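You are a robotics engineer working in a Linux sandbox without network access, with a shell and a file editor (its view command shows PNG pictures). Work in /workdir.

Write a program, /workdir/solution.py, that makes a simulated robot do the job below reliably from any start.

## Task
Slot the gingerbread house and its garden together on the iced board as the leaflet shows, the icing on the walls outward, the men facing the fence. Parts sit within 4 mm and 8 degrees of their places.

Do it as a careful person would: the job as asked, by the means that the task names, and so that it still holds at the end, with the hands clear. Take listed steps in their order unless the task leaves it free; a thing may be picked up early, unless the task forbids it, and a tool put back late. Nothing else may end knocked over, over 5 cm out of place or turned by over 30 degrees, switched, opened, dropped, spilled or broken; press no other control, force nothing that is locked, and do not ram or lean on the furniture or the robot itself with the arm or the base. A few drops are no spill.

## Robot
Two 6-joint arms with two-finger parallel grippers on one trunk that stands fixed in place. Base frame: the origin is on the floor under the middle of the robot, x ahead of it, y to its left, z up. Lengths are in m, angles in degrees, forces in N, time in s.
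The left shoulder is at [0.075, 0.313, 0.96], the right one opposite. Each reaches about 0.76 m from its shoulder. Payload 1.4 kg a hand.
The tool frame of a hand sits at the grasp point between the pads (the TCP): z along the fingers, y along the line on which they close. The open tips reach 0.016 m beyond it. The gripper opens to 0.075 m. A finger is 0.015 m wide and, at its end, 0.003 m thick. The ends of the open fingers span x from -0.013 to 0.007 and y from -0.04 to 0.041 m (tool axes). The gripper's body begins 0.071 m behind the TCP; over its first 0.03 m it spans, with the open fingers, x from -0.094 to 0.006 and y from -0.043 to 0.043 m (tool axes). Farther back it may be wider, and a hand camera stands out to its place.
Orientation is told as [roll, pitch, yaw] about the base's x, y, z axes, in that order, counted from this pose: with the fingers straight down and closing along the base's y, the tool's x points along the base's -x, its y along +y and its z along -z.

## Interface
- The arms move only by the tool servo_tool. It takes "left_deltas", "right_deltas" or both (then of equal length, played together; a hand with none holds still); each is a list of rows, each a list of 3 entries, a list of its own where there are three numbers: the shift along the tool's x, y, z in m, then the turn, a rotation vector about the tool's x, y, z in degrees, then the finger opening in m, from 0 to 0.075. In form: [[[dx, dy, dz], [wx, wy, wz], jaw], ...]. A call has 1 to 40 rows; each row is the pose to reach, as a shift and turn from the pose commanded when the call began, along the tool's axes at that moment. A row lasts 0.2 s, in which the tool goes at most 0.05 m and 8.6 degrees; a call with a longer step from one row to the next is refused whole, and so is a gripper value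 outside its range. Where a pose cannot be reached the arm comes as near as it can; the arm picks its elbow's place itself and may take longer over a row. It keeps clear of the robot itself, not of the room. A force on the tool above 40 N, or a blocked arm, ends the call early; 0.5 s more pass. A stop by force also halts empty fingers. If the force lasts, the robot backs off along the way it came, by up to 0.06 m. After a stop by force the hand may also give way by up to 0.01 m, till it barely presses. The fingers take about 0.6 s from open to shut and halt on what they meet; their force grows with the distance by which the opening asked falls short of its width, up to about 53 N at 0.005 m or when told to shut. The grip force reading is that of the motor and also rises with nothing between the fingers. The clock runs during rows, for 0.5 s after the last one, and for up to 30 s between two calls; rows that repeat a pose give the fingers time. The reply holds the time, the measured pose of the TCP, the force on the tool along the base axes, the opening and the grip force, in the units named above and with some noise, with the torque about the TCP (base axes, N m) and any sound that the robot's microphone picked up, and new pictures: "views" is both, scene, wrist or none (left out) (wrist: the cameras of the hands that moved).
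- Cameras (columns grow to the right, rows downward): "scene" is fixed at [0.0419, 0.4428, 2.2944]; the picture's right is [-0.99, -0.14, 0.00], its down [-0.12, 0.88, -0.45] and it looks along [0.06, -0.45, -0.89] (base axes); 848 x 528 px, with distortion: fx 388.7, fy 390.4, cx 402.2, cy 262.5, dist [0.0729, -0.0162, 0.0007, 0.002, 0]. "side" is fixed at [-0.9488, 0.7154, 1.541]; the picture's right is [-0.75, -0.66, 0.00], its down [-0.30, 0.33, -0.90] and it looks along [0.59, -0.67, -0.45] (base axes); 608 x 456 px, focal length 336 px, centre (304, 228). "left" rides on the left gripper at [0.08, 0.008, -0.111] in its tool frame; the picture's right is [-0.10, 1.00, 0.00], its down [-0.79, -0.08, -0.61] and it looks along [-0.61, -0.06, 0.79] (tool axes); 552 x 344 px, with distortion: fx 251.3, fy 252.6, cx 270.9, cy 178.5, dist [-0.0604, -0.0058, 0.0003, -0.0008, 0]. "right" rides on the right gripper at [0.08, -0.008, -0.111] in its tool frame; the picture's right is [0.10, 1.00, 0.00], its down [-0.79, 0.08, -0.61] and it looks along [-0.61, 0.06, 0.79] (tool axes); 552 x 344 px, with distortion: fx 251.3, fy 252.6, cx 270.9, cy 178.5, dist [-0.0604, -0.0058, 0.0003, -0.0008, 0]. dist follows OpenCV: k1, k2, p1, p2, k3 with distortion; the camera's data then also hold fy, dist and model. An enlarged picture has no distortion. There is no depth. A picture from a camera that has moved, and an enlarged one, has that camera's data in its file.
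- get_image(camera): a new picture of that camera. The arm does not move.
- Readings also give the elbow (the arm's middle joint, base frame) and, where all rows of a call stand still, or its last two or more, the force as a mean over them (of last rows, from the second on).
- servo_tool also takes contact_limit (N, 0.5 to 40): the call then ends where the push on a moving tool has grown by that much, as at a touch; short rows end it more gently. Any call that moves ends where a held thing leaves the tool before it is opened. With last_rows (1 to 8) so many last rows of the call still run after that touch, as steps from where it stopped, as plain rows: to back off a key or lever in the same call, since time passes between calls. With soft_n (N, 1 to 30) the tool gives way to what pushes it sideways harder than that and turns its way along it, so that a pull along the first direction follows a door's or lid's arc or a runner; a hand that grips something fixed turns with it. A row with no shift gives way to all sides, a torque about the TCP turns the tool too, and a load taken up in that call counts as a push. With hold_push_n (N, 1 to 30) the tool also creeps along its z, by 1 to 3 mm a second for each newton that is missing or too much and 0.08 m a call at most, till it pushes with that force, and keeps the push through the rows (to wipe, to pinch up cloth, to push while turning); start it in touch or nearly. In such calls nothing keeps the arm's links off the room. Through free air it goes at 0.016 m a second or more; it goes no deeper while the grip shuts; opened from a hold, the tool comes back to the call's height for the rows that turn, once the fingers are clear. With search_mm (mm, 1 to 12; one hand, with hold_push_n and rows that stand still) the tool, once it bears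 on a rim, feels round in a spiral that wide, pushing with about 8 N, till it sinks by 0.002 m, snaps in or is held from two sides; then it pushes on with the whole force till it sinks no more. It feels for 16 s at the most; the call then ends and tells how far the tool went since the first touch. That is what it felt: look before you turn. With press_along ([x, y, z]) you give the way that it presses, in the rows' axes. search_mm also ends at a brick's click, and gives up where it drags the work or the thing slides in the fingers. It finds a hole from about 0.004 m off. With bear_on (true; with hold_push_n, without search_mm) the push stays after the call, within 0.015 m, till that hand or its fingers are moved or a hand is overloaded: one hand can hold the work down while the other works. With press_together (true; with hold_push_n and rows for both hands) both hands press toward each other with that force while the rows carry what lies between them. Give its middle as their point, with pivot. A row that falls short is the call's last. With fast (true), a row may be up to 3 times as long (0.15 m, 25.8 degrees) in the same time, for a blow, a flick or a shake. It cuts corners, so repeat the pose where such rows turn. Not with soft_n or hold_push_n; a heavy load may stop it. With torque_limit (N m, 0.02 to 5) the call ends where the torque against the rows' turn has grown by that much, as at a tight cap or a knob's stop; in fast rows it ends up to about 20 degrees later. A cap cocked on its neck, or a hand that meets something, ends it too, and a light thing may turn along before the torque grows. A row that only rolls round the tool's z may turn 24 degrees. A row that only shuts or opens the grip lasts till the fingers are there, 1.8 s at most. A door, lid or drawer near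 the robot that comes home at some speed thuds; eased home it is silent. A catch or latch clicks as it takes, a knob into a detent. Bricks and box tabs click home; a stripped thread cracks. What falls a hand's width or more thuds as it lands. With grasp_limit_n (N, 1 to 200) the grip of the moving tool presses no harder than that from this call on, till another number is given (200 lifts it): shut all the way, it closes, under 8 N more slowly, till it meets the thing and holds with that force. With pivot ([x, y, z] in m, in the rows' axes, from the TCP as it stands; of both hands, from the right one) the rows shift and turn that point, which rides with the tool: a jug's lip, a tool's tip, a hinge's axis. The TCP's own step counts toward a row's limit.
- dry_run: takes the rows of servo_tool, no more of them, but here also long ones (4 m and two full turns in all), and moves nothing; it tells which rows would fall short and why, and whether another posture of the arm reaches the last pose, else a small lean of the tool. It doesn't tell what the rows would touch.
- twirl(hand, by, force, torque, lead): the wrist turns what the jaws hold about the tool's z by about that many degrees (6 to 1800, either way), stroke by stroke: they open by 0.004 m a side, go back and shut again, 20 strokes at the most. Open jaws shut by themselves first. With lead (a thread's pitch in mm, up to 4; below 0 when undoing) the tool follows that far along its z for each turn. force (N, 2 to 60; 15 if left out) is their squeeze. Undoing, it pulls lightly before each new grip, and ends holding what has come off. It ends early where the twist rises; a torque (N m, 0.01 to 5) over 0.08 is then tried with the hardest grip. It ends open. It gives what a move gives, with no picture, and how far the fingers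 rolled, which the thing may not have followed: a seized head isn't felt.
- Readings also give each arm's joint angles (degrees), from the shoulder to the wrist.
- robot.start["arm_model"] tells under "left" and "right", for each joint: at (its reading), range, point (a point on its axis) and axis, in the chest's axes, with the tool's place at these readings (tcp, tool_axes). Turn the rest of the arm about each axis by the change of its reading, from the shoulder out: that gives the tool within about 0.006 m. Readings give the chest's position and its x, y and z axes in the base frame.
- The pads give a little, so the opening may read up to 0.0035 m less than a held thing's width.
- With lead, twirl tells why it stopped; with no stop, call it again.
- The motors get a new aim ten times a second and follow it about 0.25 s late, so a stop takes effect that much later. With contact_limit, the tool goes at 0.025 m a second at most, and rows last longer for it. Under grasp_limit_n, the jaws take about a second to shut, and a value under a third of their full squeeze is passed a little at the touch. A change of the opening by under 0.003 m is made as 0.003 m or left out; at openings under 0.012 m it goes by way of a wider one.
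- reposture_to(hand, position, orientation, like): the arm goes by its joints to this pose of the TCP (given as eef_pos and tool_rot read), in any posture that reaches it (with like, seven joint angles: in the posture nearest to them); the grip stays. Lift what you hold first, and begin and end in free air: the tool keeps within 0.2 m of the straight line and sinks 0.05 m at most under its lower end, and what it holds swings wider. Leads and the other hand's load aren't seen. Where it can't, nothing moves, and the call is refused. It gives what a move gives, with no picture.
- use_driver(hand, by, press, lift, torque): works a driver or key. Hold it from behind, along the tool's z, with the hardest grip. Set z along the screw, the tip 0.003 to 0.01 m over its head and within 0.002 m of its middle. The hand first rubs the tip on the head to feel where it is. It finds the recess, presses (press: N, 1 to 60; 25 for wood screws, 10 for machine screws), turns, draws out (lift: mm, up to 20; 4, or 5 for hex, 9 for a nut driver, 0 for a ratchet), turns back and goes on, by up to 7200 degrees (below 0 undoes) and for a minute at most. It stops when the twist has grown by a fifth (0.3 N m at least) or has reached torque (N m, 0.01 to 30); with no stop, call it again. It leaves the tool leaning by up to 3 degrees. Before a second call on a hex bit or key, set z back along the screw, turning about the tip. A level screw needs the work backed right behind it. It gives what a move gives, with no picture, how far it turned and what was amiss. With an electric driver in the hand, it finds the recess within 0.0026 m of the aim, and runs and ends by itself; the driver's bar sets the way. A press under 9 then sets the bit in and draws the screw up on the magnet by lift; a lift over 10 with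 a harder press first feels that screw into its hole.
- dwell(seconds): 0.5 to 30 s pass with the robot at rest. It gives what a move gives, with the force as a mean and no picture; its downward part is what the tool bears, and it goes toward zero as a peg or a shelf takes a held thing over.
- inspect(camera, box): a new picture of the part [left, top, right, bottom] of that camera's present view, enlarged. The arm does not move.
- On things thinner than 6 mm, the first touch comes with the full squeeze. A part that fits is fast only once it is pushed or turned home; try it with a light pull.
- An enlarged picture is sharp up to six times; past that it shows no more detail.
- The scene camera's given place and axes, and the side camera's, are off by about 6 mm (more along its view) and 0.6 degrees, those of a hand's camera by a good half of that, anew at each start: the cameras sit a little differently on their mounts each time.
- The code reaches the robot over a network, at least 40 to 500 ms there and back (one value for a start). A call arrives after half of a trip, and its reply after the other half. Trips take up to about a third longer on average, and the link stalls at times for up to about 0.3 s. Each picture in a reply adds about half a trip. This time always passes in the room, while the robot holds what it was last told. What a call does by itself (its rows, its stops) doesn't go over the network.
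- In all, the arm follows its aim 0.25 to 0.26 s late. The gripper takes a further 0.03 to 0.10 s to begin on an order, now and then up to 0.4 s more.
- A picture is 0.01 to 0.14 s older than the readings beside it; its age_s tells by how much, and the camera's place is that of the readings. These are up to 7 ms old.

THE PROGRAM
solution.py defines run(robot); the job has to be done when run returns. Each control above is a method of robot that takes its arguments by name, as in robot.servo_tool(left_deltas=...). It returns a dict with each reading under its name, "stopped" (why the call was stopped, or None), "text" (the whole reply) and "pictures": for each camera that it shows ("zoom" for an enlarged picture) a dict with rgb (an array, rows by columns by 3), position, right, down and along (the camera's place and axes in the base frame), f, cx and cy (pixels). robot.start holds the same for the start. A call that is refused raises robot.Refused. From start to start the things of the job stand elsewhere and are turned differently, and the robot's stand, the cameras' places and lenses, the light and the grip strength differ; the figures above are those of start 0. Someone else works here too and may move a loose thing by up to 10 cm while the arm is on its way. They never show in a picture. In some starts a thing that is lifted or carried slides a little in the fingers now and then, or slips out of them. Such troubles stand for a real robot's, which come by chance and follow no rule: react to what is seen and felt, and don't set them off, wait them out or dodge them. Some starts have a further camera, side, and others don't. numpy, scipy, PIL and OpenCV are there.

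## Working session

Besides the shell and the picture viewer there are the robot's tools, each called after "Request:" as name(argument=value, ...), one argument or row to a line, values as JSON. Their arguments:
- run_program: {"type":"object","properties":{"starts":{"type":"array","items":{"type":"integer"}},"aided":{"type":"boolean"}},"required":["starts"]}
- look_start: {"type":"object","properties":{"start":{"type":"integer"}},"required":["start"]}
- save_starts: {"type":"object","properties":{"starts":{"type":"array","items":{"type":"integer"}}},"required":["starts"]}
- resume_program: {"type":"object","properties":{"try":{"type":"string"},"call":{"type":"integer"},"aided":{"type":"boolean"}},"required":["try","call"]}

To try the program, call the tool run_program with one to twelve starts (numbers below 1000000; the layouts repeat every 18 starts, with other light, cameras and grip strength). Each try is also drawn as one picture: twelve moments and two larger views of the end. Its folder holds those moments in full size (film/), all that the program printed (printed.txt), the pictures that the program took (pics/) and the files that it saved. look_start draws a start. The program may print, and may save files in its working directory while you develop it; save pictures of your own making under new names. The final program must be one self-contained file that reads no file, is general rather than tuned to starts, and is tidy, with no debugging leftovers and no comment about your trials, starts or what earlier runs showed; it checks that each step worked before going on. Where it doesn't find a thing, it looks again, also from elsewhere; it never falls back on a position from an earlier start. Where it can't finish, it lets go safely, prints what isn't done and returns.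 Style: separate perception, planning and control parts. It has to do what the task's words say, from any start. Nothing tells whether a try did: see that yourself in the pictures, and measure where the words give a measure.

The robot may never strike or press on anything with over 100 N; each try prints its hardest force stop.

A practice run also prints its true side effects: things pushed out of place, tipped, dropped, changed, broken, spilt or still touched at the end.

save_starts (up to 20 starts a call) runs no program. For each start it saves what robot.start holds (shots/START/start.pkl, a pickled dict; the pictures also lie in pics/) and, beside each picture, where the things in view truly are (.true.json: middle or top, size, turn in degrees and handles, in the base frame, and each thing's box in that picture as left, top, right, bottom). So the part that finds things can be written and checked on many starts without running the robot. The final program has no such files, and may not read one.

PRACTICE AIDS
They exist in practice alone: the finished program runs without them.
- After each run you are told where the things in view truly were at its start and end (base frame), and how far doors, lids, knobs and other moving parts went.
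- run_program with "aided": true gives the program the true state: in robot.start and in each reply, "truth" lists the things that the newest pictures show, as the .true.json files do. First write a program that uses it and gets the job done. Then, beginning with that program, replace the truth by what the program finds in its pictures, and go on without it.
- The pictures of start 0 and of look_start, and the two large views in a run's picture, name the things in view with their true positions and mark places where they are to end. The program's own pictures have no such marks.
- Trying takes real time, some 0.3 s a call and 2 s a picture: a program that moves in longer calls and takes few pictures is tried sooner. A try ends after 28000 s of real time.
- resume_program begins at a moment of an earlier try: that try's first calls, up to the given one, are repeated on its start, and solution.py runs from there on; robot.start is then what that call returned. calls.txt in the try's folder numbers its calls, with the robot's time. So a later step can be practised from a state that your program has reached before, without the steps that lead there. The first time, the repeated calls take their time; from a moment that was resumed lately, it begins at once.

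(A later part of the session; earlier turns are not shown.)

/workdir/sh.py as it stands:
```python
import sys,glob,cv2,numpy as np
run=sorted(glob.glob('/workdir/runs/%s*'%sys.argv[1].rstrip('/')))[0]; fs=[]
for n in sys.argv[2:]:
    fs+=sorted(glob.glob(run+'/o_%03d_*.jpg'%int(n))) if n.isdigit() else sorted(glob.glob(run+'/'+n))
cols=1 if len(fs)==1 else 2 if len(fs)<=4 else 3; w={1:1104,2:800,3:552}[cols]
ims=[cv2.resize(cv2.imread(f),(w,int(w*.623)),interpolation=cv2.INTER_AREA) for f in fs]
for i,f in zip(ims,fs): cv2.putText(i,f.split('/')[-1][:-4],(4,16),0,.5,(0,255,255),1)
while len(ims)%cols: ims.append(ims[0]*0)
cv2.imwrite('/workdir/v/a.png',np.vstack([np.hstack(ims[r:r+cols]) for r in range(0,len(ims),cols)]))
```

```bash
cd /workdir && cat src/c_perception.py
```

```text
# ======================================================================================
# Perception
# ======================================================================================

def rising(value, low, high):
    return np.clip((value - low) / (high - low), 0, 1)


def colour_share(rgb, colour):
    """How much (0 to 1) white-balanced pixels look like a colour of the kit."""
    red, green, blue = (np.log(rgb[..., k] + 6) for k in range(3))
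    warm, yellow = red - green, green - blue
    if colour == GINGER:
        return rising(warm, 0.3, 0.46) * rising(yellow, 0.15, 0.35)
    if colour == RED:
        return rising(warm, 0.5, 0.8) * rising(-yellow, -0.35, -0.15)
    if colour == STRIPE:
        return rising(warm - 2 * np.maximum(yellow, 0), 0.13, 0.33)
    if colour == GREEN:
        return rising(-warm, 0.05, 0.3) * rising(yellow, 0.0, 0.2)
    if colour == WOOD:
        return rising(-warm, -0.3, -0.2) * rising(yellow, 0.1, 0.2)
    if colour == BLACK:
        return rising(-green, -np.log(110), -np.log(70)) * rising(-np.abs(red - blue), -0.5, -0.25)
    if colour == CANDY:
        return rising(-yellow, -0.24, -0.12) * rising(red, np.log(60), np.log(90)) * rising(warm, -0.2, -0.1)
    return rising(-np.abs(red - blue), -0.32, -0.18) * rising(green, np.log(80), np.log(120))


class Picture:
    """One image with its lens. `camera` is a frame on a hand, with x to the right, y down and z along the view."""

    def __init__(self, data, camera, balance=(1.0, 1.0, 1.0)):
        self.camera, self.left_out = camera, [camera.parent]
        self.rgb = np.asarray(data["rgb"], np.float32) * np.asarray(balance, np.float32)
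        self.height, self.width = self.rgb.shape[:2]
        self.focal = np.array([data["f"], data.get("fy", data["f"])])
        self.centre = np.array([data["cx"], data["cy"]])
        self.dist = np.array(data.get("dist", np.zeros(5)))
        self.blocked = np.zeros((self.height, self.width), np.uint8)
        self._shares = {}

    @property
    def eye(self):
        return self.camera.world[:3, 3]

    def pixels(self, local):
        """Pixels of points given in the camera's frame; far outside the picture if they are not in front."""
        flat = local[..., :2] / np.maximum(local[..., 2:], 1e-3)
        x, y = flat[..., 0], flat[..., 1]
        k1, k2, p1, p2, k3 = self.dist
        r = np.minimum(x * x + y * y, 2.5)
        gain = 1 + r * (k1 + r * (k2 + r * k3))
        bent = np.stack([x * gain + 2 * p1 * x * y + p2 * (r + 2 * x * x),
                         y * gain + 2 * p2 * x * y + p1 * (r + 2 * y * y)], -1)
        return np.where((r < 2.5)[..., None], self.centre + self.focal * bent, -1e4)

    def project(self, points):
        return self.pixels(apply(inverse(self.camera.world), points))

    def shows(self, pixels, border=3):
        inside = ((pixels > border) & (pixels < np.array([self.width, self.height]) - border)).all(-1)
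        columns, rows = np.moveaxis(np.where(inside[..., None], pixels, 0).astype(int), -1, 0)
        return inside & (self.blocked[rows, columns] == 0)

    def hides(self, points, scene):
        return hidden(self.eye, points, [body for body in scene if body not in self.left_out])

    def block(self, hand, opening):
        """Leave out what the gripper's body hides and, if their opening is given, what the fingers hide."""
        front = FINGER_FRONT * MM
        outlines = [[(front, y * MM, z * MM) for y, z in ((-66, -59), (66, -59), (66, -100), (-66, -100))]]
        for side, shape in FINGERS.items() if opening is not None else ():
            face, pad = (prism.starts for prism in shape.prisms)
            outlines += [[(front, y + side * opening / 2, z) for y, z in face],
                         [(x, side * opening / 2, z) for x, z in pad]]
        self.blocked = self._mask(apply(hand.world, outline) for outline in outlines)

    def _mask(self, outlines):
        """The pixels that lie in or just beside some outlines."""
        mask, width = np.zeros_like(self.blocked), 2 * int(self.focal[0] / 110) + 1
        for ring in outlines:
            pixels = self.project(np.linspace(ring, np.roll(ring, -1, 0), 6, axis=1).reshape(-1, 3))
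            if (pixels[:, 0] > -1e4).any():
                cv2.fillPoly(mask, [pixels[pixels[:, 0] > -1e4].astype(np.int32)], 1)
        return cv2.dilate(mask, np.ones((width, width), np.uint8))

    def without(self, bodies):
        """The picture with all that these bodies cover left out."""
        rest = copy.copy(self)
        rest.blocked = self.blocked | self._mask(
            apply(body.world, np.insert(prism.rings[0], 2, level, axis=1) @ prism.axes)
            for body in bodies for prism in body.shape.prisms for level in np.arange(prism.low, prism.high, 3.4 * MM))
        return rest

    def kept(self, frame, hands):
        """The picture for use after the hands have moved on: its camera stays where it is now in a frame."""
        still = copy.copy(self)
        still.camera, still.left_out = Body("camera", None, self.camera.world), hands
        still.camera.hang_on(frame)
        return still

    def sample(self, image, pixels):
        """Values of an image of this picture's size at a two-dimensional array of pixels."""
        return cv2.remap(image, (pixels - 0.5).astype(np.float32), None, cv2.INTER_LINEAR,
                         borderMode=cv2.BORDER_REPLICATE)

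    def share(self, colour, blur=0.0):
        """A map of where a colour is; candy is where red and white are close together."""
        if (colour, blur) not in self._shares:
            if blur:
                image = cv2.GaussianBlur(self.share(colour), (0, 0), blur)
            elif colour == CANDY:
                red, white = (self.share(each, self.focal[0] / 90) for each in (STRIPE, WHITE))
                image = np.minimum(5 * red, 2.5 * white).clip(max=1)
            else:
                image = colour_share(self.rgb, colour).astype(np.float32)
            self._shares[colour, blur] = image
        return self._shares[colour, blur]


class Contour:
    """The points of a body's edges that a picture should show, and the picture's edges found beside them.

    Distances in the picture count in `grain`s: a pixel, or half a millimetre on the body where that is more.
    """

    def __init__(self, picture, body, scene, spacing=4.0):
        self.picture, self.body = picture, body
        shape = body.shape
        to_camera = inverse(picture.camera.world) @ body.world
        eye = inverse(to_camera)[:3, 3]
        self.grain = max(1.0, 0.5 * MM * picture.focal[0] / max(np.linalg.norm(eye - shape.middle), 0.05))
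        view = unit(eye - shape.points)
        facing = np.c_[dot(view, shape.first), dot(view, shape.second)]
        slab = np.isin(shape.colours, (WHITE, WOOD))
        outline = (facing[:, 0] > 0) != (facing[:, 1] > 0)
        crease = (facing > 0.12).all(1) & (dot(shape.first, shape.second) < 0.8) & (shape.colours != CANDY)
        wanted = np.where(slab, (shape.first[:, 2] > 0.9) & (outline | shape.in_hole), outline | crease)

        local = apply(to_camera, shape.points)
        pixels = picture.pixels(local)
        tangent = (picture.pixels(local + shape.along @ to_camera[:3, :3].T * 1e-4) - pixels) / 1e-4
        scale = np.linalg.norm(tangent, axis=1) / self.grain
        off_corner = np.where(shape.pitch < 2 * shape.to_corner, 1.5, 0.5)
        wanted &= picture.shows(pixels) & (shape.to_corner * scale > off_corner)
        walked = np.cumsum(shape.pitch * scale * wanted / np.where(slab & ~shape.in_hole, 2, 1)) // spacing
        index = np.flatnonzero(wanted & (np.diff(walked, prepend=-1) > 0))

        outward = unit(shape.first[index] + shape.second[index])
        lifted = apply(body.world, shape.points[index] + outward * 0.3 * MM)
        index = index[~picture.hides(lifted, scene)]

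        self.points, self.colours = shape.points[index], shape.colours[index]
        self.slab, self.crease = slab[index], (crease & ~slab)[index]
        self.normals = unit(tangent[index][:, ::-1] * [1, -1])
        outward = np.where(self.slab[:, None], shape.second[index], shape.first[index] + shape.second[index])
        beside = picture.pixels(local[index] + outward @ to_camera[:3, :3].T * 1e-4) - pixels[index]
        self.normals *= np.where(dot(beside, self.normals) < 0, -1, 1)[:, None]
        self.found = pixels[index]
        self.strength = np.zeros(len(index))
        self.plain = np.zeros(len(index), bool)

    def pixels(self):
        return self.picture.project(apply(self.body.world, self.points))

    def misfit(self):
        """Grains by which each found edge lies outside its point."""
        return dot(self.found - self.pixels(), self.normals) / self.grain

    def match(self, reach):
        """Look along each point's normal, up to `reach` grains, for the edge that looks like it."""
        if not len(self.points):
            return
        picture, pixels, reach = self.picture, self.pixels(), round(reach * self.grain)
        offsets = np.arange(-reach - 3, reach + 3.1, 0.5)
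        line = pixels[:, None] + self.normals[:, None] * offsets[:, None]
        side = self.normals[:, None, ::-1] * [1, -1]
        profile = sum(picture.sample(picture.rgb, line + side * k) for k in (-1, 0, 1)) / 3
        change = (profile[:, 4:-8] + profile[:, 5:-7] - profile[:, 7:-5] - profile[:, 8:-4]) / 2
        inner, outer = profile[:, 2:-10], profile[:, 10:-2]
        offsets = offsets[6:-6]
        size = np.where(self.slab[:, None], np.maximum(change.mean(2), 0), np.linalg.norm(change, axis=2) / 1.7)
        likeness = np.zeros_like(size)
        for colour in np.unique(self.colours):
            rows = self.colours == colour
            inside, outside = colour_share(inner[rows], colour), colour_share(outer[rows], colour)
            likeness[rows] = np.where(self.slab[rows, None], 0.4 + 0.6 * inside,
                                      np.where(self.crease[rows, None], 0.6 * inside * outside,
                                               inside * (1 - 0.6 * outside)))
            self.plain[rows] = np.minimum(inside, outside).min(1) > 0.5
        level = np.maximum(inner, outer).mean(2) + 25
        score = likeness * np.tanh(size / level / 0.2) * np.exp(-0.5 * (offsets / reach) ** 2)
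        peak = np.zeros(size.shape, bool)
        peak[:, 1:-1] = (size[:, 1:-1] > size[:, :-2]) & (size[:, 1:-1] >= size[:, 2:]) & (size[:, 1:-1] > 3)
        score = np.where(peak & picture.shows(line[:, 6:-6], 1), score, 0)
        rows, best = np.arange(len(score)), np.clip(score.argmax(1), 1, len(offsets) - 2)
        before, at, after = (size[rows, best + k] for k in (-1, 0, 1))
        fine = np.clip(0.5 * (before - after) / np.minimum(before - 2 * at + after, -1e-6), -0.5, 0.5)
        self.found = pixels + self.normals * (offsets[best] + 0.5 * fine)[:, None]
        self.strength = rising(score[rows, best], 0.04, 0.4)

    def tally(self):
        """How many points of the outline lie on an edge of the right look, and how many should. A miss counts
        for less where the body's own colour lies on both sides; loose candy without stripes does not count."""
        hits = ((self.strength > 0.1) & (np.abs(self.misfit()) < 1.3))[~self.crease]
        wanted = np.where(self.plain[~self.crease] & ~hits, 0.4, 1).sum()
        if hits.any() and self.colours[0] == CANDY and self.body.seat is None:
            inside = self.pixels() - 2 * self.grain * self.normals
            hits = hits * rising(self.picture.sample(self.picture.share(STRIPE), inside[None]).mean(), 0.04, 0.15)
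        return np.array([hits.sum(), wanted])


def hidden(eye, points, scene):
    """Whether some body of the scene lies between the eye and each point."""
    covered = np.zeros(len(points), bool)
    for body in scene if len(points) else ():
        back = inverse(body.world)
        local_eye, local = apply(back, eye), apply(back, points)
        for prism in body.shape.prisms:
            covered |= prism.hides(local_eye, local)
    return covered


def set_poses(poses):
    for node, local in poses.items():
        node.local = local


class Fit:
    """The poses of frames, each within its spread, at which the edges of bodies lie on the edges in pictures.

    `free` maps each frame that may move to its six standard deviations, in its own axes. The frames are expected
    where they are, and the fit begins there, unless `expected` and `start` give other poses. They stay unmoved.
    """

    def __init__(self, pictures, bodies, free, scene, start=(), expected=(), reaches=(8, 5, 3, 2)):
        self.free, before = list(free), {node: node.local for node in free}
        self.expected = before | dict(expected)
        self.stiffness = np.concatenate([np.maximum(free[node], 1e-7) ** -2.0 for node in self.free])
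        set_poses(dict(start))
        for number, reach in enumerate(reaches):
            if number % 2 == 0:
                self.contours = [Contour(picture, body, scene) for picture in pictures for body in bodies]
            for contour in self.contours:
                contour.match(reach)
            for _ in range(3):
                self._step(reach / 4)
        self.tallies = {body: sum(each.tally() for each in self.contours if each.body is body) for body in bodies}
        self.poses, self.score = {node: node.local for node in free}, self.quality()
        set_poses(before)

    def adopt(self, *nodes):
        set_poses({node: self.poses[node] for node in nodes or self.free})

    def quality(self, *bodies):
        """The share of the outline of these bodies, or of all, that lies on edges; less if little of it shows."""
        hits, points = sum(self.tallies[body] for body in bodies or self.tallies)
        return hits / (points + 5)

    def _step(self, tolerance):
        strain = np.concatenate([gap(self.expected[node], node.local) for node in self.free])
        matrix, vector = np.diag(self.stiffness), -self.stiffness * strain
        for contour in self.contours:
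            if len(contour.points):
                misfit, slopes = contour.misfit(), self._slopes(contour)
                weights = contour.strength / (1 + (misfit / tolerance) ** 2) ** 2 / (2 * tolerance) ** 2
                matrix += slopes.T @ (slopes * weights[:, None])
                vector += slopes.T @ (weights * misfit)
        self.covariance = np.linalg.inv(matrix)
        for node, step in zip(self.free, (self.covariance @ vector).reshape(-1, 6)):
            node.local = node.local @ from_step(step)

    def _slopes(self, contour):
        """Grains that each point moves along its normal for a unit step of each free frame."""
        camera = contour.picture.camera
        points = apply(contour.body.world, contour.points)
        local = apply(inverse(camera.world), points)
        pull = contour.normals * contour.picture.focal / local[:, 2:] / contour.grain
        pull = np.c_[pull, -dot(pull, local[:, :2]) / local[:, 2]] @ camera.world[:3, :3].T
        slopes = np.zeros((len(points), 6 * len(self.free)))
        for k, node in enumerate(self.free):
            sign = int(contour.body.hangs_on(node)) - int(camera.hangs_on(node))
            if sign:
                T = node.world
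                slopes[:, 6 * k:6 * k + 6] = sign * np.c_[pull @ T[:3, :3],
                                                          np.cross(points - T[:3, 3], pull) @ T[:3, :3]]
        return slopes


def best_of(fits):
    return max(fits, key=lambda fit: fit.score, default=None)


def steps_to_poses(steps):
    T = np.zeros((len(steps), 4, 4))
    T[:, :3, :3], T[:, :3, 3], T[:, 3, 3] = Rotation.from_rotvec(steps[:, 3:]).as_matrix(), steps[:, :3], 1
    return T


class Search:
    """Rough places of a frame that carries bodies, found by trying many poses on blurred colour maps."""

    def __init__(self, picture, root, bodies, scene, count=160):
        self.picture, self.root = picture, root
        eye, rows = picture.eye, []
        for body in bodies:
            shape, T = body.shape, body.world
            view = unit(apply(inverse(T), eye) - shape.points)
            slab = np.isin(shape.colours, (WHITE, WOOD))
            outline = (dot(view, shape.first) > 0) != (dot(view, shape.second) > 0)
            index = np.flatnonzero(np.where(slab, shape.first[:, 2] > 0.9, outline))[::3]
            across = unit(np.cross(shape.along[index], view[index]))
            across *= np.sign(dot(across, shape.first[index] + shape.second[index]))[:, None]
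            outward = np.where(slab[index, None], shape.second[index], across) @ T[:3, :3].T
            points = apply(T, shape.points[index])
            free = ~picture.hides(points + outward * 0.5 * MM, scene)
            rows.append(np.c_[points, outward, shape.colours[index]][free])
        rows = np.vstack(rows)
        rows = rows[np.linspace(0, len(rows) - 1, min(count, len(rows))).astype(int)]
        back = inverse(root.world)
        self.points, self.outward = apply(back, rows[:, :3]), rows[:, 3:6] @ back[:3, :3].T
        self.colours = rows[:, 6].astype(int)
        self.metres_per_pixel = np.linalg.norm(rows[:, :3] - eye, axis=1).mean() / picture.focal[0] if len(rows) else 1

    def score(self, to_camera, size):
        """For each pose of the root in the camera's frame, the mean step in colour across the outline."""
        picture, total = self.picture, 0
        blur = round(size / self.metres_per_pixel * 1.4) / 2
        to_camera = to_camera.astype(np.float32)
        for colour in np.unique(self.colours):
            rows = self.colours == colour
            pair = np.vstack([self.points[rows] + k * size * self.outward[rows] for k in (-1, 1)]).astype(np.float32)
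            pixels = picture.pixels(pair @ to_camera[:, :3, :3].transpose(0, 2, 1) + to_camera[:, None, :3, 3])
            inside, outside = np.split(picture.sample(picture.share(colour, blur), pixels), 2, axis=1)
            total = total + ((inside - outside) * np.logical_and(*np.split(picture.shows(pixels), 2, axis=1))).sum(1)
        return total / max(len(self.points), 1)

    def scan(self, reach, turns, size, keep):
        """The best few distinct (score, pose) of the root within `reach` of where it is, turned about z by `turns`."""
        offsets = np.arange(-reach, reach + 1e-6, size)
        x, y = (grid.ravel() for grid in np.meshgrid(offsets, offsets))
        steps = [np.c_[x, y, np.zeros((len(x), 3)), np.full(len(x), turn)] for turn in turns]
        seen = inverse(self.picture.camera.world) @ self.root.world
        scores = np.concatenate([self.score(seen @ steps_to_poses(step), size) for step in steps])
        steps, best = np.vstack(steps), []
        while len(best) < keep and scores.max() > 0:
            step = steps[scores.argmax()]
            best.append((scores.max(), self.root.local @ from_step(step)))
            off = steps - step
            scores[(np.hypot(off[:, 0], off[:, 1]) < 3.1 * size) & (np.abs(wrap(off[:, 5])) < 25 * DEG)] = 0
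        return best

    def refine(self, free, sizes):
        """Poses of the frames in `free`, each within its spread, with the best score nearby. Sizes are in mm."""
        nodes, scale = list(free), np.concatenate(list(free.values()))
        camera, random = self.picture.camera, np.random.default_rng(0)
        mean, cloud = np.zeros(len(scale)), np.eye(len(scale))
        for size in np.repeat(sizes, 3) * MM:
            trials = np.vstack([mean, mean + random.standard_normal((300, len(cloud))) @ cloud])
            root, eye = self.root.world, camera.world
            for node, steps in zip(nodes, np.split(trials * scale, len(nodes), axis=1)):
                change = node.world @ steps_to_poses(steps) @ inverse(node.world)
                root = change @ root if self.root.hangs_on(node) else root
                eye = change @ eye if camera.hangs_on(node) else eye
            scores = self.score(np.linalg.inv(eye) @ root, size) - 0.002 * dot(trials, trials)
            elite = trials[np.argsort(-scores)[:25]]
            cloud = (elite - (0.6 * elite.mean(0) + 0.4 * mean)) * 1.1 / np.sqrt(len(elite))
            mean = elite.mean(0)
        return {node: node.local @ from_step(step) for node, step in zip(nodes, np.split(mean * scale, len(nodes)))}
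```

```bash
cd /workdir && awk '$1>=270 && $1<=420' runs/037_start318/log.txt | grep -v -E '^ *[0-9]+ +(choose_view|track|> grasp|carry) ' | cut -c1-150; echo ...; awk '$1>=560 && $1<=1130' runs/037_start318/log.txt | grep -E 'PRINT|examine|advance|shut|enter|work_home  ' | grep -v '> advance' | cut -c1-130
```

```text
  278     align right left window gable board True 0.83 hold [-0.1 -0.7 7.0 -0.7 -1.2 -0.6]  #19 #20 
  291     align right window gable board True 0.90 hold [-0.1 -0.9 7.0 -0.7 -1.2 -0.6]  #21  
  291    > work_home 
  293     line  [-1.7 -1.5 16.7 -7.6 0.1 -0.0] 
  297      push  [-2.0 3.9 -1.0 0.6 0.6 0.2] 
  297     enter  True corner [-2.   3.9 -1. ] aim [0. 0.] 
  297    work_home  True 
  298      line  [-0.6 -0.0 -0.4 0.1 0.2 0.1] 
  298     set_straight  [-0.4 -0.4 -0.0 0.1 -0.2 -0.1] 
  301     set_jaw  12.3 
  301     set_straight  [-0.3 0.3 -0.0 0.1 -0.2 -0.1] 
  303     set_jaw  31.4 
  309   examine right window gable 0.75 [-0.4 -11.6 -0.6 11.6 -0.0 0.6] OFF #22 
  314   examine right window gable 0.89 [-0.2 -11.7 -0.5 10.8 -0.1 0.0] OFF #23 
  314   > straighten window gable
  314       grip right std score 6.0 lean 55 open 31 (False,)
  321      refit_seated right window gable True 0.79 [-0.2 -0.2 0.6 10.6 -0.2 -0.2]  
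  329      set_jaw  12.3 
  332      line  [0.3 2.6 -1.1 0.3 0.0 0.4] 
  332     set_straight  [0.2 -0.1 0.3 0.5 -0.0 -0.0] 
  334     set_jaw  31.4 
  337   straighten window gable done 
  337  advance window gable open (3.7s)
  337  > advance window gable
  342   examine right window gable 0.80 [-0.2 -11.7 -0.8 11.4 0.0 -0.2] OFF #24 
  347   examine right window gable 0.87 [-0.4 -11.5 -0.9 11.8 -0.1 0.1] OFF #25 
  347   > straighten window gable
  347       grip right std score 3.1 lean 55 open 31 (False,)
  352      refit_seated right window gable True 0.66 [-0.3 1.3 0.5 11.4 -0.1 0.1]  
  361      set_jaw  12.3 
  364      line  [0.4 1.9 -0.1 0.0 0.0 0.0] 
  364     set_straight  [0.3 0.2 0.4 0.0 -0.0 0.0] 
  366     set_jaw  31.4 
  369   straighten window gable done 
  369  advance window gable open (2.4s)
  369  > advance window gable
  373   examine right window gable 0.85 [-0.3 -11.8 -1.1 11.8 -0.1 -0.0] OFF #26 
  380   examine right window gable 0.91 [-0.1 -11.5 -0.5 9.8 -0.5 0.8] OFF #27 
  380   > straighten window gable
  380       grip right std score 7.2 lean 55 open 31 (False,)
  387      refit_seated right window gable True 0.83 [0.3 -0.8 0.4 10.4 -0.5 0.5]  
  397      set_jaw  12.3 
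  400      line  [0.3 2.7 0.2 0.3 -0.1 0.2] 
  400     set_straight  [0.1 -0.1 0.1 0.4 0.1 0.1] 
  402     set_jaw  31.4 
  405   straighten window gable done 
  405  advance window gable open (1.9s)
  405  > advance window gable
  410   examine right window gable 0.86 [-0.5 -11.8 -1.5 11.6 -0.2 0.0] OFF #28 
  414   examine right window gable 0.85 [-0.3 -12.2 -1.4 10.9 -0.2 0.6] OFF #29 
  414   > straighten window gable
  414       grip right std score 3.9 lean 55 open 31 (False,)
  420      refit_seated right window gable True 0.76 [-0.5 0.9 -0.2 11.2 -0.3 -0.0]  
...
  562   examine right window gable 0.88 [-0.3 -12.0 -0.7 9.7 -0.7 0.2] OFF #37 
  587  advance window gable open (2.2s)
  592   examine right window gable 0.75 [-0.3 0.0 0.1 0.0 -0.0 -0.2] sits #38 
  592  advance window gable checked (1.0s)
  618      shut  5.1 
  643     enter  False corner [ 0.7  2.5 34.9] aim [-0.1  0.1] 
  650    work_home  True 
  657   examine right door gable 0.74 [0.0 0.3 0.8 0.0 0.2 -0.6] sits #41 
  657   examine right window gable 0.70 [0.4 -0.2 -0.3 0.4 0.1 -0.5] sits #42 
  657   examine right left wall 0.88 [-0.3 2.8 -0.1 -5.3 0.8 -0.9] OFF #43 
  668   examine left left wall 0.94 [0.0 0.8 0.2 -0.2 0.1 1.3] sits #44 
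  668  advance left wall checked (3.3s)
  677   examine right window gable 0.91 [0.4 0.6 0.1 0.1 0.0 0.7] sits #45 
  677  advance window gable checked (0.7s)
  700      shut  5.1 
  729     enter  False corner [-3.2  2.3 35.8] aim [-0.  -0.1] 
  742    work_home  False 
  742  PRINT right wall: it does not go in
  753   examine left door gable 0.69 [-0.2 -0.6 0.4 0.2 0.4 -0.6] sits #48 
  753  advance door gable checked (0.9s)
  756   examine left window gable 0.72 [-0.2 4.6 -0.6 -3.9 -0.1 -1.1] OFF #49 
  761   examine left window gable 0.73 [-0.8 5.3 -0.2 -4.4 -0.1 -0.7] OFF #50 
  782  advance window gable open (2.0s)
  786   examine left door gable 0.75 [-0.3 -0.2 0.5 0.5 0.3 -0.3] sits #51 
  786  advance door gable checked (0.9s)
  794   examine left window gable 0.83 [-0.6 1.4 0.5 -0.7 -0.2 0.2] sits #52 
  794  advance window gable checked (1.1s)
  800   examine left left wall 0.97 [1.6 0.4 -0.1 -0.8 -0.1 -0.4] sits #53 
  800  advance left wall checked 
  829     enter  False corner [-4.4  1.6 36.3] aim [-0.6 -0.1] 
  843    work_home  False 
  843  PRINT right wall: it does not go in
  856   examine left door gable 0.82 [-0.1 -0.5 0.6 0.7 0.2 -0.1] sits #56 
  856  advance door gable checked (0.9s)
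  861   examine left window gable 0.86 [0.4 4.3 -0.4 -3.8 0.0 1.3] OFF #57 
  866   examine left window gable 0.71 [0.3 7.4 -0.2 -8.0 -0.0 1.1] OFF #58 
  876      examine left window gable 0.74 [-0.1 4.0 -0.7 -3.2 -0.2 0.3] OFF #60 
  883      examine left window gable 0.85 [0.3 4.8 0.1 -4.1 0.2 -0.9] OFF #61 
  905  advance window gable open (4.0s)
  909   examine left door gable 0.77 [-0.5 0.5 0.3 -0.0 0.2 -0.0] sits #62 
  909  advance door gable checked (1.0s)
  917   examine left window gable 0.87 [0.1 1.7 0.3 -0.7 0.1 0.1] sits #63 
  917  advance window gable checked (1.0s)
  923   examine left left wall 0.97 [2.0 0.4 0.2 -0.1 -0.1 -0.2] sits #64 
  923  advance left wall checked (0.7s)
  955     enter  False corner [-5.1  2.6 35. ] aim [-0.4  0.3] 
  974    work_home  False 
  992    work_home  False 
 1011    work_home  False 
 1012  PRINT right wall: it does not go all the way in
 1028   examine left door gable 0.68 [-0.3 -3.6 0.2 4.2 0.1 0.2] OFF #73 
 1035   examine left door gable 0.69 [-0.3 -4.1 0.8 4.1 -0.2 0.2] OFF #74 
 1056  advance door gable open (2.2s)
 1061   examine left door gable 0.82 [-0.4 0.0 -0.6 0.4 -0.0 0.2] sits #75 
 1061  advance door gable checked (0.9s)
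 1065   examine left window gable 0.81 [0.4 3.7 -0.2 -3.3 -0.1 0.2] OFF #76 
 1072   examine left window gable 0.83 [0.4 5.1 0.3 -4.0 -0.0 -0.7] OFF #77 
 1094  advance window gable open (2.0s)
 1098   examine left door gable 0.83 [-0.2 1.1 -0.4 -0.2 0.0 -0.1] sits #78 
 1098  advance door gable checked (0.9s)
 1105   examine left window gable 0.82 [0.3 0.4 0.7 -0.0 -0.1 -0.3] sits #79 
 1105  advance window gable checked (1.0s)
 1110   examine left left wall 0.98 [1.9 0.5 -0.1 -1.1 -0.2 -0.3] sits #80 
 1110  advance left wall checked (0.6s)
```

```bash
cd /workdir && cat src/f_control.py
```

```text
# ======================================================================================
# Control
# ======================================================================================

FRICTION = np.array([0.38, 0.79, 0.9, 0.74, 0.65, 0.68]) * DEG
SAG = np.array([0, 0.11, 0.14, 0.04, 0, 0]) * DEG
BACKLASH = np.array([0.16, 0.07, 0.03, 0.08, 0.1, 0.1]) * DEG
STIFFNESS = np.array([80, 80, 80, 10, 10, 10])
TOUCH_FORCE, SLAB_GRIP_FORCE = 7, 50
# The narrowest opening at which the fingers stop without touching: they hold a biscuit between them as in a cage.
CAGE = 0.0122


class Friction:
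    """By how much each joint trails its command. A Kalman filter learns how that differs from the usual: as a part
    that stays the same and as a part that goes with the way in which the joint turns."""

    def __init__(self):
        self.extra, self.covariance = np.zeros((6, 2)), np.array([np.eye(2)] * 6) * (0.15 * DEG) ** 2

    def lag(self, joints, way):
        """The shoulder and the wrist trail more as they bear more."""
        upper_arm, hand = np.sin(joints[1]), np.sin(joints[1:4].sum())
        band = FRICTION + np.array([0, 0.83 * upper_arm + 0.18 * hand, 0, 0.4 * hand, 0, 0]) * DEG
        return self.extra[:, 0] - SAG + way * (band + self.extra[:, 1])

    def learn(self, way, short):
        """A move in free air has ended so far short of its aim."""
        slopes = np.c_[np.ones(6), way] * (np.abs(way) > 0.99)[:, None]
        self.covariance += np.eye(2) * (0.01 * DEG) ** 2
        shared = (self.covariance @ slopes[..., None])[..., 0]
        variance = np.maximum((shared * slopes).sum(1) + (0.14 * DEG) ** 2, (short / 2.5) ** 2)
        self.extra += shared * (short / variance)[:, None]
        self.covariance -= shared[:, :, None] * shared[:, None] / variance[:, None, None]


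class Arm:
    """One arm. Goals are true poses of the tool; joint offsets, backlash and friction are allowed for here.
    `told` holds the last command of each arm. The arms share it, as a stop of one cancels the commands of both."""

    def __init__(self, robot, name, told):
        self.robot, self.name, self.side, self.told = robot, name, SIDES[name], told
        self.tool = Body(name + " hand", GRIPPER)
        self.camera = Body("camera", None, CAMERA_MOUNTS[name], self.tool)
        self.hold = Body("hold", None, None, self.tool)
        self.offsets, self.residual = np.zeros(6), np.eye(4)
        self.play, self.friction = np.zeros(6), Friction()
        self.motors = joint_angles(self.side, self._reported(robot.start))
        self.jaw, self.squeeze = WIDE_OPEN, TOUCH_FORCE
        self.load = self.pinch = self.way_out = None
        self.read(robot.start)

    @property
    def links(self):
        return self.motors - self.play

    @property
    def joints(self):
        return self.links + self.offsets

    @property
    def held(self):
        """The pose of the held part in the tool's frame."""
        return self.hold.local @ self.load.local

    def _reported(self, reply):
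        roll, pitch, yaw = np.array(reply[self.name + "_tool_rot"]) * DEG
        return pose(*reply[self.name + "_eef_pos"], yaw, pitch, roll) @ FINGERS_DOWN

    def _turn_motors(self, motors):
        self.play = np.clip(self.play + motors - self.motors, -BACKLASH, BACKLASH)
        self.motors = motors

    def read(self, reply):
        self._turn_motors(joint_angles(self.side, self._reported(reply)))
        self.opening = reply[self.name + "_grip_width"]
        self.reckon()

    def reckon(self):
        """Set the tool's pose from the joints and from what the last picture showed."""
        self.tool.local = tool_pose(self.side, self.joints) @ self.residual

    def correct(self, T):
        """A picture shows that the tool is at this pose."""
        self.residual = inverse(tool_pose(self.side, self.joints)) @ T
        self.reckon()

    def solve(self, T):
        """Joint angles for one pose of the tool or for an array of them."""
        return joint_angles(self.side, T @ inverse(self.residual))

    def margin(self, joints):
        """Degrees by which the joints keep off their stops, or as much as the hand's room from the trunk is worth."""
        motors = joints - self.offsets
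        return np.min([joint_margin(motors), joint_margin(joints) + 3, trunk_room(self.side, motors) * 650 - 4], axis=0)

    def within_range(self, joints):
        return np.clip(joints, *(JOINT_RANGE + [3 * DEG, -3 * DEG] + self.offsets[:, None]).T)

    def _take_command(self):
        """Rows count from the commanded pose, so make that known: command the pose at which the arm is."""
        self.told[self] = self.motors - SAG
        T = tool_pose(self.side, self.told[self])
        angles = Rotation.from_matrix((T @ FINGERS_DOWN)[:3, :3]).as_euler("xyz", degrees=True)
        try:
            self.read(self.robot.reposture_to(hand=self.name, position=T[:3, 3].tolist(), orientation=angles.tolist()))
        except self.robot.Refused:
            pass

    def _send(self, commands):
        """Play joint commands, a row each, or more rows where a step is too long for one."""
        if self not in self.told:
            self._take_command()
        rows = [self.told[self]]
        for command in np.clip(commands, *(JOINT_RANGE + [0.5 * DEG, -0.5 * DEG]).T):
            step = gap(*tool_pose(self.side, np.array([rows[-1], command])))
            count = 1 + int(max(np.linalg.norm(step[:3]) / 0.044, np.linalg.norm(step[3:]) / (7.6 * DEG)))
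            rows += list(np.linspace(rows[-1], command, count + 1)[1:])
        for first in range(1, len(rows), 40):
            origin, *poses = tool_pose(self.side, np.array(rows[first - 1:first + 40]))
            deltas = [[step[:3].tolist(), (step[3:] / DEG).tolist(), self.jaw]
                      for step in (gap(origin, T) for T in poses)]
            try:
                reply = self.robot.servo_tool(**{self.name + "_deltas": deltas}, views="none",
                                              grasp_limit_n=self.squeeze)
            except self.robot.Refused as refusal:
                self.told.clear()
                raise Setback(f"the {self.name} arm refused ({refusal})") from None
            if reply["stopped"] or "short" in reply["text"]:
                self.told.clear()
                self.read(reply)
                raise Setback(f"the {self.name} arm stopped ({reply['stopped'] or 'it fell short'})")
        self.told[self] = rows[-1]
        return reply

    def follow(self, path, free=False):
        """Pass through joint angles, a row each. `free` tells that nothing is touched on the way."""
        way, last, motors, commands = np.zeros(6), self.joints, [], []
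        for joints in path:
            way = np.clip(way + (joints - last) / (0.1 * DEG), -1, 1)
            motors.append(joints - self.offsets + BACKLASH * way + self.play * (1 - np.abs(way)))
            commands.append(motors[-1] + self.friction.lag(joints, way))
            last = joints
        reply = self._send(commands + commands[-1:])
        for passed in motors[:-2]:
            self._turn_motors(passed)
        self.read(reply)
        if free:
            self.friction.learn(way, motors[-1] - self.motors)

    def line(self, goal, pace=0.012, free=False):
        """Go straight to a goal, `pace` metres in a row."""
        start = self.tool.world
        step = gap(start, goal)
        count = 1 + int(max(np.linalg.norm(step[:3]), np.linalg.norm(step[3:]) * 0.12) / pace)
        poses = np.array([start @ from_step(step * k / count) for k in range(1, count + 1)])
        self.follow(self.within_range(self.solve(poses)), free)

    def settle(self, goal, points, tolerance):
        """In free air, bring points that ride on the tool to their places at `goal`."""
        for _ in range(2):
            if np.linalg.norm(apply(goal, points) - apply(self.tool.world, points), axis=1).max() > tolerance:
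                self.line(goal, free=True)

    def push(self, point, steps):
        """Pass through (pose, force, rows): at each pose, press on with the force at a point that rides on the tool."""
        path = [self.joints]
        for T, force, rows in steps:
            joints, local = self.solve(T), force @ T[:3, :3]
            bend = np.r_[local, np.cross(point, local)] @ jacobian(self.side, joints) / STIFFNESS
            path += list(np.linspace(path[-1], joints + bend, rows + 1)[1:])
        self.follow(self.within_range(np.array(path[1:])))

    def drag(self, poses):
        """Take something that slides on the table through poses of the tool, pulling harder where it trails."""
        pull, limit = np.zeros(3), np.array([18, 18, 2.5])
        for number, T in enumerate([*poses, *[poses[-1]] * 5]):
            goal = self.solve(T)
            slopes = (np.kron(np.eye(2), T[:3, :3]) @ jacobian(self.side, goal))[[0, 1, 5]]
            self.follow(np.linspace(self.joints, goal, 5)[1:] + pull @ slopes / STIFFNESS)
            behind = slopes @ (goal - self.joints)
            if (np.abs(behind) > [0.06, 0.06, 30 * DEG]).any():
                raise Setback("it does not slide")
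            if number >= len(poses) - 1 and (np.abs(behind) < [0.005, 0.005, 2 * DEG]).all():
                break
            pull = np.clip(pull + 0.9 * np.linalg.solve(slopes / STIFFNESS @ slopes.T, behind), -limit, limit)

    def shut(self, width, squeeze):
        """Shut the fingers softly on something of this width, and only then squeeze it, step by step."""
        self.set_jaw(0)
        if not self.grips(width):
            raise Setback(f"the fingers shut to {self.opening / MM:.0f} mm instead of {width / MM:.0f}")
        for self.squeeze in np.linspace(TOUCH_FORCE, squeeze, 4)[1:].tolist():
            self.read(self._send([self.told[self]]))

    def grips(self, width):
        return -0.0045 < self.opening - width < 0.002

    def take(self, part, grip, firmly=True):
        """Shut the fingers on a part that they have come to in a grip, or just cage it. It rides on the tool now."""
        target = part.world @ grip.pose
        if firmly:
            self.shut(grip.pinch.width, grip.pinch.squeeze)
        else:
            self.set_jaw(CAGE)
        off = gap(target, self.tool.world) * [1, 0, 1, 0, 1, 0]
        self.load, self.pinch, self.hold.local = part, grip.pinch, np.eye(4)
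        part.parent, part.local, part.seat = self.hold, inverse(grip.pose @ from_step(off)), None

    def reach_in(self, target, clear, play, dip=0.0):
        """Come in on a pose from where it is clear, with the finger tips within `play` of their way."""
        tips, way = np.array([[0, 0, 0.01]]), unit(clear)
        self.line(shifted(target, clear), free=True)
        self.settle(shifted(target, clear), tips, play)
        self.way_out = shifted(target, clear)
        for goal in (shifted(target, clear / 2), target):
            self.line(goal, pace=0.007)
            if (self.tool.world - goal)[:3, 3] @ way > 0.005:
                raise Setback("the fingers have met something")
        self.settle(shifted(target, -dip * way), tips, 0.0018 - dip / 2)

    def back_out(self):
        """Leave a tight place by the way that was kept for it."""
        if self.way_out is not None:
            way_out, self.way_out = self.way_out, None
            self.line(way_out, pace=0.007)

    def rest(self):
        """Stand still, pushing on nothing."""
        self.read(self._send([self.motors - SAG]))

    def set_jaw(self, opening):
        self.rest()
        self.jaw, self.squeeze = float(min(opening, WIDE_OPEN)), TOUCH_FORCE
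        for _ in range(5):
            before = self.opening
            self.read(self._send([self.told[self]]))
            if abs(self.opening - opening) < 0.002 or abs(self.opening - before) < 0.0005:
                break


class Seating:
    """Works a held part down into its place. Heights, shifts and forces are in the axes of that place."""

    PRESS, NUDGE = 1.6, 1.8

    def __init__(self, arm, part, slab, goal):
        self.arm, self.part, self.slab, self.goal = arm, part, slab, goal
        self.slant, self.aim, self.final = Slant(), np.zeros(3), slab.shape is BOARD
        self.slack = 0.003 if self.final else 0.006

    def tool(self, height, shift=0.0, turn=(0, 0, 0), corner=np.zeros(3)):
        """The tool's pose with the part so high over its place, shifted, and turned about a corner."""
        moved = from_step(np.r_[corner + self.aim + shift + height * UP, turn]) @ pose(*-corner)
        return self.slab.world @ self.goal @ moved @ inverse(self.arm.held)

    def slanted(self, slant, height, share=1.0):
        return self.tool(height, -slant.setbacks.sum(0), slant.turn * share, slant.corner)

    def start(self, height):
        return self.slanted(self.slant, height)

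    def offset(self):
        """How far the corner that goes first is from its place."""
        return apply(inverse(self.slab.world @ self.goal) @ self.part.world, self.slant.corner) - self.slant.corner

    def height(self):
        return self.offset()[2]

    def push(self, steps):
        axes = (self.slab.world @ self.goal)[:3, :3]
        self.arm.push(apply(self.arm.held, self.slant.corner), [(T, axes @ force, rows) for T, force, rows in steps])

    def sink(self, level, slant, presses=()):
        """Go down step by step to a height. Returns False if the part sticks above it, also to a light press
        and to these harder ones."""
        step, forces, stage = max(0.0045, self.part.kind.entry / 6), (0, self.PRESS, *presses), 0
        while self.height() > level + 0.002:
            before, force = self.height(), forces[stage]
            height = max(before - (0.002 if force else step), level - 0.001)
            self.push([(self.slanted(slant, height), -force * UP, 2 if force <= self.PRESS else 4)])
            if before - self.height() > min(step, before - level) / 2:
                stage *= force > self.PRESS
            elif force == forces[-1]:
                return False
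            else:
                stage += 1
        return True

    def hover(self):
        """Hold the part, slanted, just over its opening. Returns whether it gets there."""
        height = self.part.kind.entry + 0.005
        self.arm.line(self.start(max(height, self.height() - 0.008)), pace=0.008)
        if not self.sink(height + 0.002, self.slant):
            return False
        self.arm.settle(self.start(height), apply(self.arm.held, self.part.kind.foot), 0.003)
        return True

    def enter(self):
        """Set the low corner into the opening, slide it up to the sides, and set the part upright."""
        slant, level = self.slant, self.part.kind.entry
        shift, down = -slant.setbacks.sum(0), -self.PRESS * UP
        steps = [(self.start(level - 0.002), 0 * UP, 3), (self.start(level - 0.002), down / 2, 1)]
        for way, setback in zip(slant.ways, slant.setbacks):
            shift = shift + setback + way * MM
            T = self.tool(level - 0.0025, shift, slant.turn, slant.corner)
            steps += [(T, self.NUDGE * way + down / 2, 4), (T, self.NUDGE * way + down / 2, 1),
                      (T, 0.3 * self.NUDGE * way + down, 2)]
        upright = self.tool(level - 0.004, shift, corner=slant.corner)
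        self.push(steps + [(upright, 0.3 * self.NUDGE * slant.ways.sum(0) + down, 4)])

    def allow_for_slide(self):
        """A part that meets something just above its opening has slid down in the fingers by so much.
        Returns False if it is too high for that."""
        above = self.height() - self.part.kind.entry
        if 0.003 < above < 0.016:
            down = -above * (self.slab.world @ self.goal)[:3, 2] @ self.arm.tool.world[:3, :3]
            self.arm.hold.local = shifted(self.arm.hold.local, down)
        return above < 0.016

    def sweep(self, way):
        """A part has come to lie on top of its pegs. Set it down well to one side and slide it across under a light
        press: the pegs go along as far as their play lets them, and then it finds them."""
        way = way * np.copysign(1, self.offset() @ way)
        self.arm.line(self.tool(self.part.kind.entry + 0.005, self.offset() * [1, 1, 0]), pace=0.005)
        self.aim = -0.006 * way
        if self.hover():
            self.sink(0, Slant())
            for reach in np.arange(-2, 15, 4) * MM:
                if self.height() < self.slack or self.offset() @ way < reach - 0.011:
                    break
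                onward = self.tool(self.height() - 0.002, reach * way - self.aim)
                self.push([(onward, self.PRESS * (0.4 * way - UP), 5)])
            self.aim = -0.0015 * way
            self.arm.line(self.tool(self.height()), pace=0.003)
            self.sink(0, Slant())

    def work_home(self):
        """Bring the part in; where it sticks, lift it a little and try beside that spot. Returns whether it is home."""
        kind, slides = self.part.kind, len(self.slant.ways) > 0
        lead = self.final * self.part.follows() @ self.goal[:3, :3] * [1, 1, 0]
        for self.aim in lead + kind.pecks:
            if self.height() < kind.entry - 0.009:
                self.arm.line(self.tool(self.height() + 0.006), pace=0.004)
            elif not (self.hover() or slides and self.allow_for_slide() and self.hover()):
                return False
            elif slides:
                self.enter()
            self.sink(0, Slant(), kind.presses if self.height() < kind.entry + 0.002 else ())
            if self.height() < self.slack:
                return True
        if kind.pegged and self.final:
            self.sweep(kind.ridge)
        return self.height() < self.slack

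    def lies_home(self):
        """Whether all of the part's foot is down in its place."""
        foot = self.part.kind.foot
        off = apply(inverse(self.slab.world @ self.goal) @ self.part.world, foot) - foot
        return off[:, 2].max() < self.slack + 0.0005 and np.abs(off).max() < 0.008

    def set_straight(self):
        """Bring the top of a part that is home to where it belongs, and with it the parts that it rests on. As these
        have play, go a little past that."""
        self.aim, self.slant = np.zeros(3), Slant()
        height = self.height()
        off = (self.arm.tool.world - self.tool(height))[:3, 3] @ (self.slab.world @ self.goal)[:3, :3] * [1, 1, 0]
        self.aim = -off / max(4, np.linalg.norm(off) / 0.002)
        for _ in range(3):
            if np.linalg.norm((self.tool(self.height()) - self.arm.tool.world)[:3, 3]) > 0.0013:
                self.arm.line(self.tool(height), pace=0.003)
```

```bash
cd /workdir && awk '$1>=240 && $1<=280' runs/037_start318/log.txt | grep -E 'shut|grip|align' | cut -c1-150; awk '$1>=690 && $1<=745' runs/037_start318/log.txt | grep -v -E '^ *[0-9]+ +(choose_view|track|> grasp|carry) ' | cut -c1-170; awk '$1>=1110 && $1<=1200' runs/037_start318/log.txt | grep -v -E '^ *[0-9]+ +(choose_view|track|> grasp|carry) ' | cut -c1-170;  python sh.py 037_start318 22 46 47 49
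```

```text
  242       grip right std score 12.8 lean 5 open 31 ()
  267      shut  5.4 
  278     align right left window gable board True 0.83 hold [-0.1 -0.7 7.0 -0.7 -1.2 -0.6]  #19 #20 
  696       set_jaw  6.7 
  700      shut  5.1 
  714     align right left right wall board True 0.73 hold [0.9 -0.5 3.5 -0.2 1.3 -0.5] [-0.4 0.3 0.6 0.1 0.1 -0.6] [0.2 0.4 -0.1 0.0 0.0 0.6] #46 #47 
  714    > work_home 
  717     line  [-2.6 -2.4 86.0 -0.2 0.5 -0.1] 
  719     push  [-1.9 -2.0 78.0 -0.1 0.2 -0.1] 
  720     push  [-1.1 -0.9 72.0 0.2 0.0 -0.1] 
  722     push  [-1.3 -1.3 65.4 0.1 -0.0 -0.1] 
  723     push  [-1.3 -1.3 58.1 0.1 0.1 -0.0] 
  725     push  [-1.1 -1.3 51.5 0.0 0.2 -0.0] 
  729      push  [-3.2 2.3 35.8 0.4 0.8 0.0] 
  729     enter  False corner [-3.2  2.3 35.8] aim [-0.  -0.1] 
  730     push  [7.2 1.8 33.7 0.3 -1.3 0.0] 
  732     push  [4.8 2.3 32.7 0.4 -0.9 0.1] 
  733     line  [4.4 0.1 34.9 0.2 -0.7 -0.0] 
  734     push  [5.8 0.5 32.5 0.3 -0.8 -0.0] 
  736     push  [5.5 0.4 32.1 0.2 -0.8 -0.0] 
  738     line  [4.8 0.9 41.0 0.4 -1.2 -0.2] 
  739     push  [4.6 1.1 36.7 0.4 -1.3 -0.2] 
  740     push  [4.4 1.1 34.8 0.4 -1.3 -0.1] 
  742     push  [4.2 1.2 33.2 0.4 -1.2 -0.1] 
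  742    work_home  False 
  742  PRINT right wall: it does not go in
 1110   examine left left wall 0.98 [1.9 0.5 -0.1 -1.1 -0.2 -0.3] sits #80 
 1110  advance left wall checked (0.6s)
 1110  > advance right wall
 1110   > carry right wall board
 1110    > carry right wall right rack
 1124      align right left right wall board True 0.76 hold [-1.1 -0.7 2.9 0.2 16.1 -0.0] [-0.2 0.8 -0.4 -0.0 0.2 0.3] [0.5 0.4 0.7 -0.1 -0.1 -0.2] #81 #82 
 1135      align right right wall right rack True 0.48 hold [-1.1 -0.7 2.9 -0.1 16.1 0.0] [-0.2 0.8 -0.4 -0.0 0.2 0.3] [0.5 0.4 0.7 -0.1 -0.1 -0.2] #83  
 1135     > work_home 
 1138      line  [-0.7 -1.1 89.8 -0.1 0.4 -0.0] 
 1139      push  [-1.2 -0.6 81.9 0.0 0.4 0.1] 
 1140      push  [-1.2 0.2 74.3 0.2 0.4 0.1] 
 1142      push  [-1.1 -0.8 66.7 0.2 0.4 0.1] 
 1143      push  [-1.1 -0.8 59.0 0.1 0.4 0.1] 
 1145      push  [-0.9 -1.8 51.8 0.0 0.4 0.1] 
 1146      line  [-1.1 -0.5 49.8 0.2 0.4 0.0] 
 1150       push  [-4.2 5.7 35.9 0.6 0.9 -0.1] 
 1150      enter  False corner [-4.2  5.7 35.9] aim [0. 0.] 
 1152      push  [-1.5 0.3 29.0 -0.2 0.3 0.0] 
 1153      push  [-0.5 -2.3 20.2 -0.4 0.2 -0.0] 
 1154      push  [-0.7 0.5 13.0 0.0 0.2 -0.0] 
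 1156      push  [-0.7 1.3 10.6 0.2 0.2 0.0] 
 1157      push  [-0.6 0.8 9.7 0.2 0.2 0.0] 
 1159      line  [2.3 2.1 16.5 0.2 0.2 -0.2] 
 1160      push  [2.6 -1.1 10.2 -0.1 0.1 -0.1] 
 1162      push  [3.9 -0.2 9.0 0.1 -0.4 0.1] 
 1163      push  [3.2 -1.0 8.2 0.0 -0.3 0.1] 
 1165      line  [-1.0 -0.2 12.4 0.0 0.2 -0.3] 
 1166      push  [-1.0 1.3 10.3 0.3 0.2 -0.3] 
 1168      push  [-0.6 0.7 9.6 0.1 0.1 -0.3] 
 1168     work_home  False 
 1177     align right left right wall right rack True 0.69 hold [-0.0 -0.4 0.8 -0.9 14.9 -0.8] [-0.2 0.8 -0.4 -0.0 0.2 0.3] [0.5 0.4 0.7 -0.1 -0.1 -0.2] #84 #85 
 1177     lies_home  False [3.0 3.9 13.3 1.0 -0.8 0.8] 
 1177     > work_home 
 1180      line  [-0.4 1.3 19.9 0.1 0.1 -0.0] 
 1182      push  [-0.1 0.4 14.0 0.1 0.1 -0.0] 
 1183      push  [0.9 0.7 7.0 -0.1 -0.2 0.0] 
 1185      push  [0.1 1.2 1.7 0.0 0.0 -0.0] 
 1185     work_home  True 
 1186       line  [0.2 0.5 2.3 0.3 0.0 -0.0] 
 1186      set_straight  [-0.2 0.5 0.1 -0.2 0.0 0.2] 
 1188      set_jaw  12.0 
 1188      set_straight  [-0.2 0.3 0.1 -0.3 0.1 0.2] 
 1191      set_jaw  31.0 
 1193       grip right std score 5.9 lean 15 open 31 ()
```

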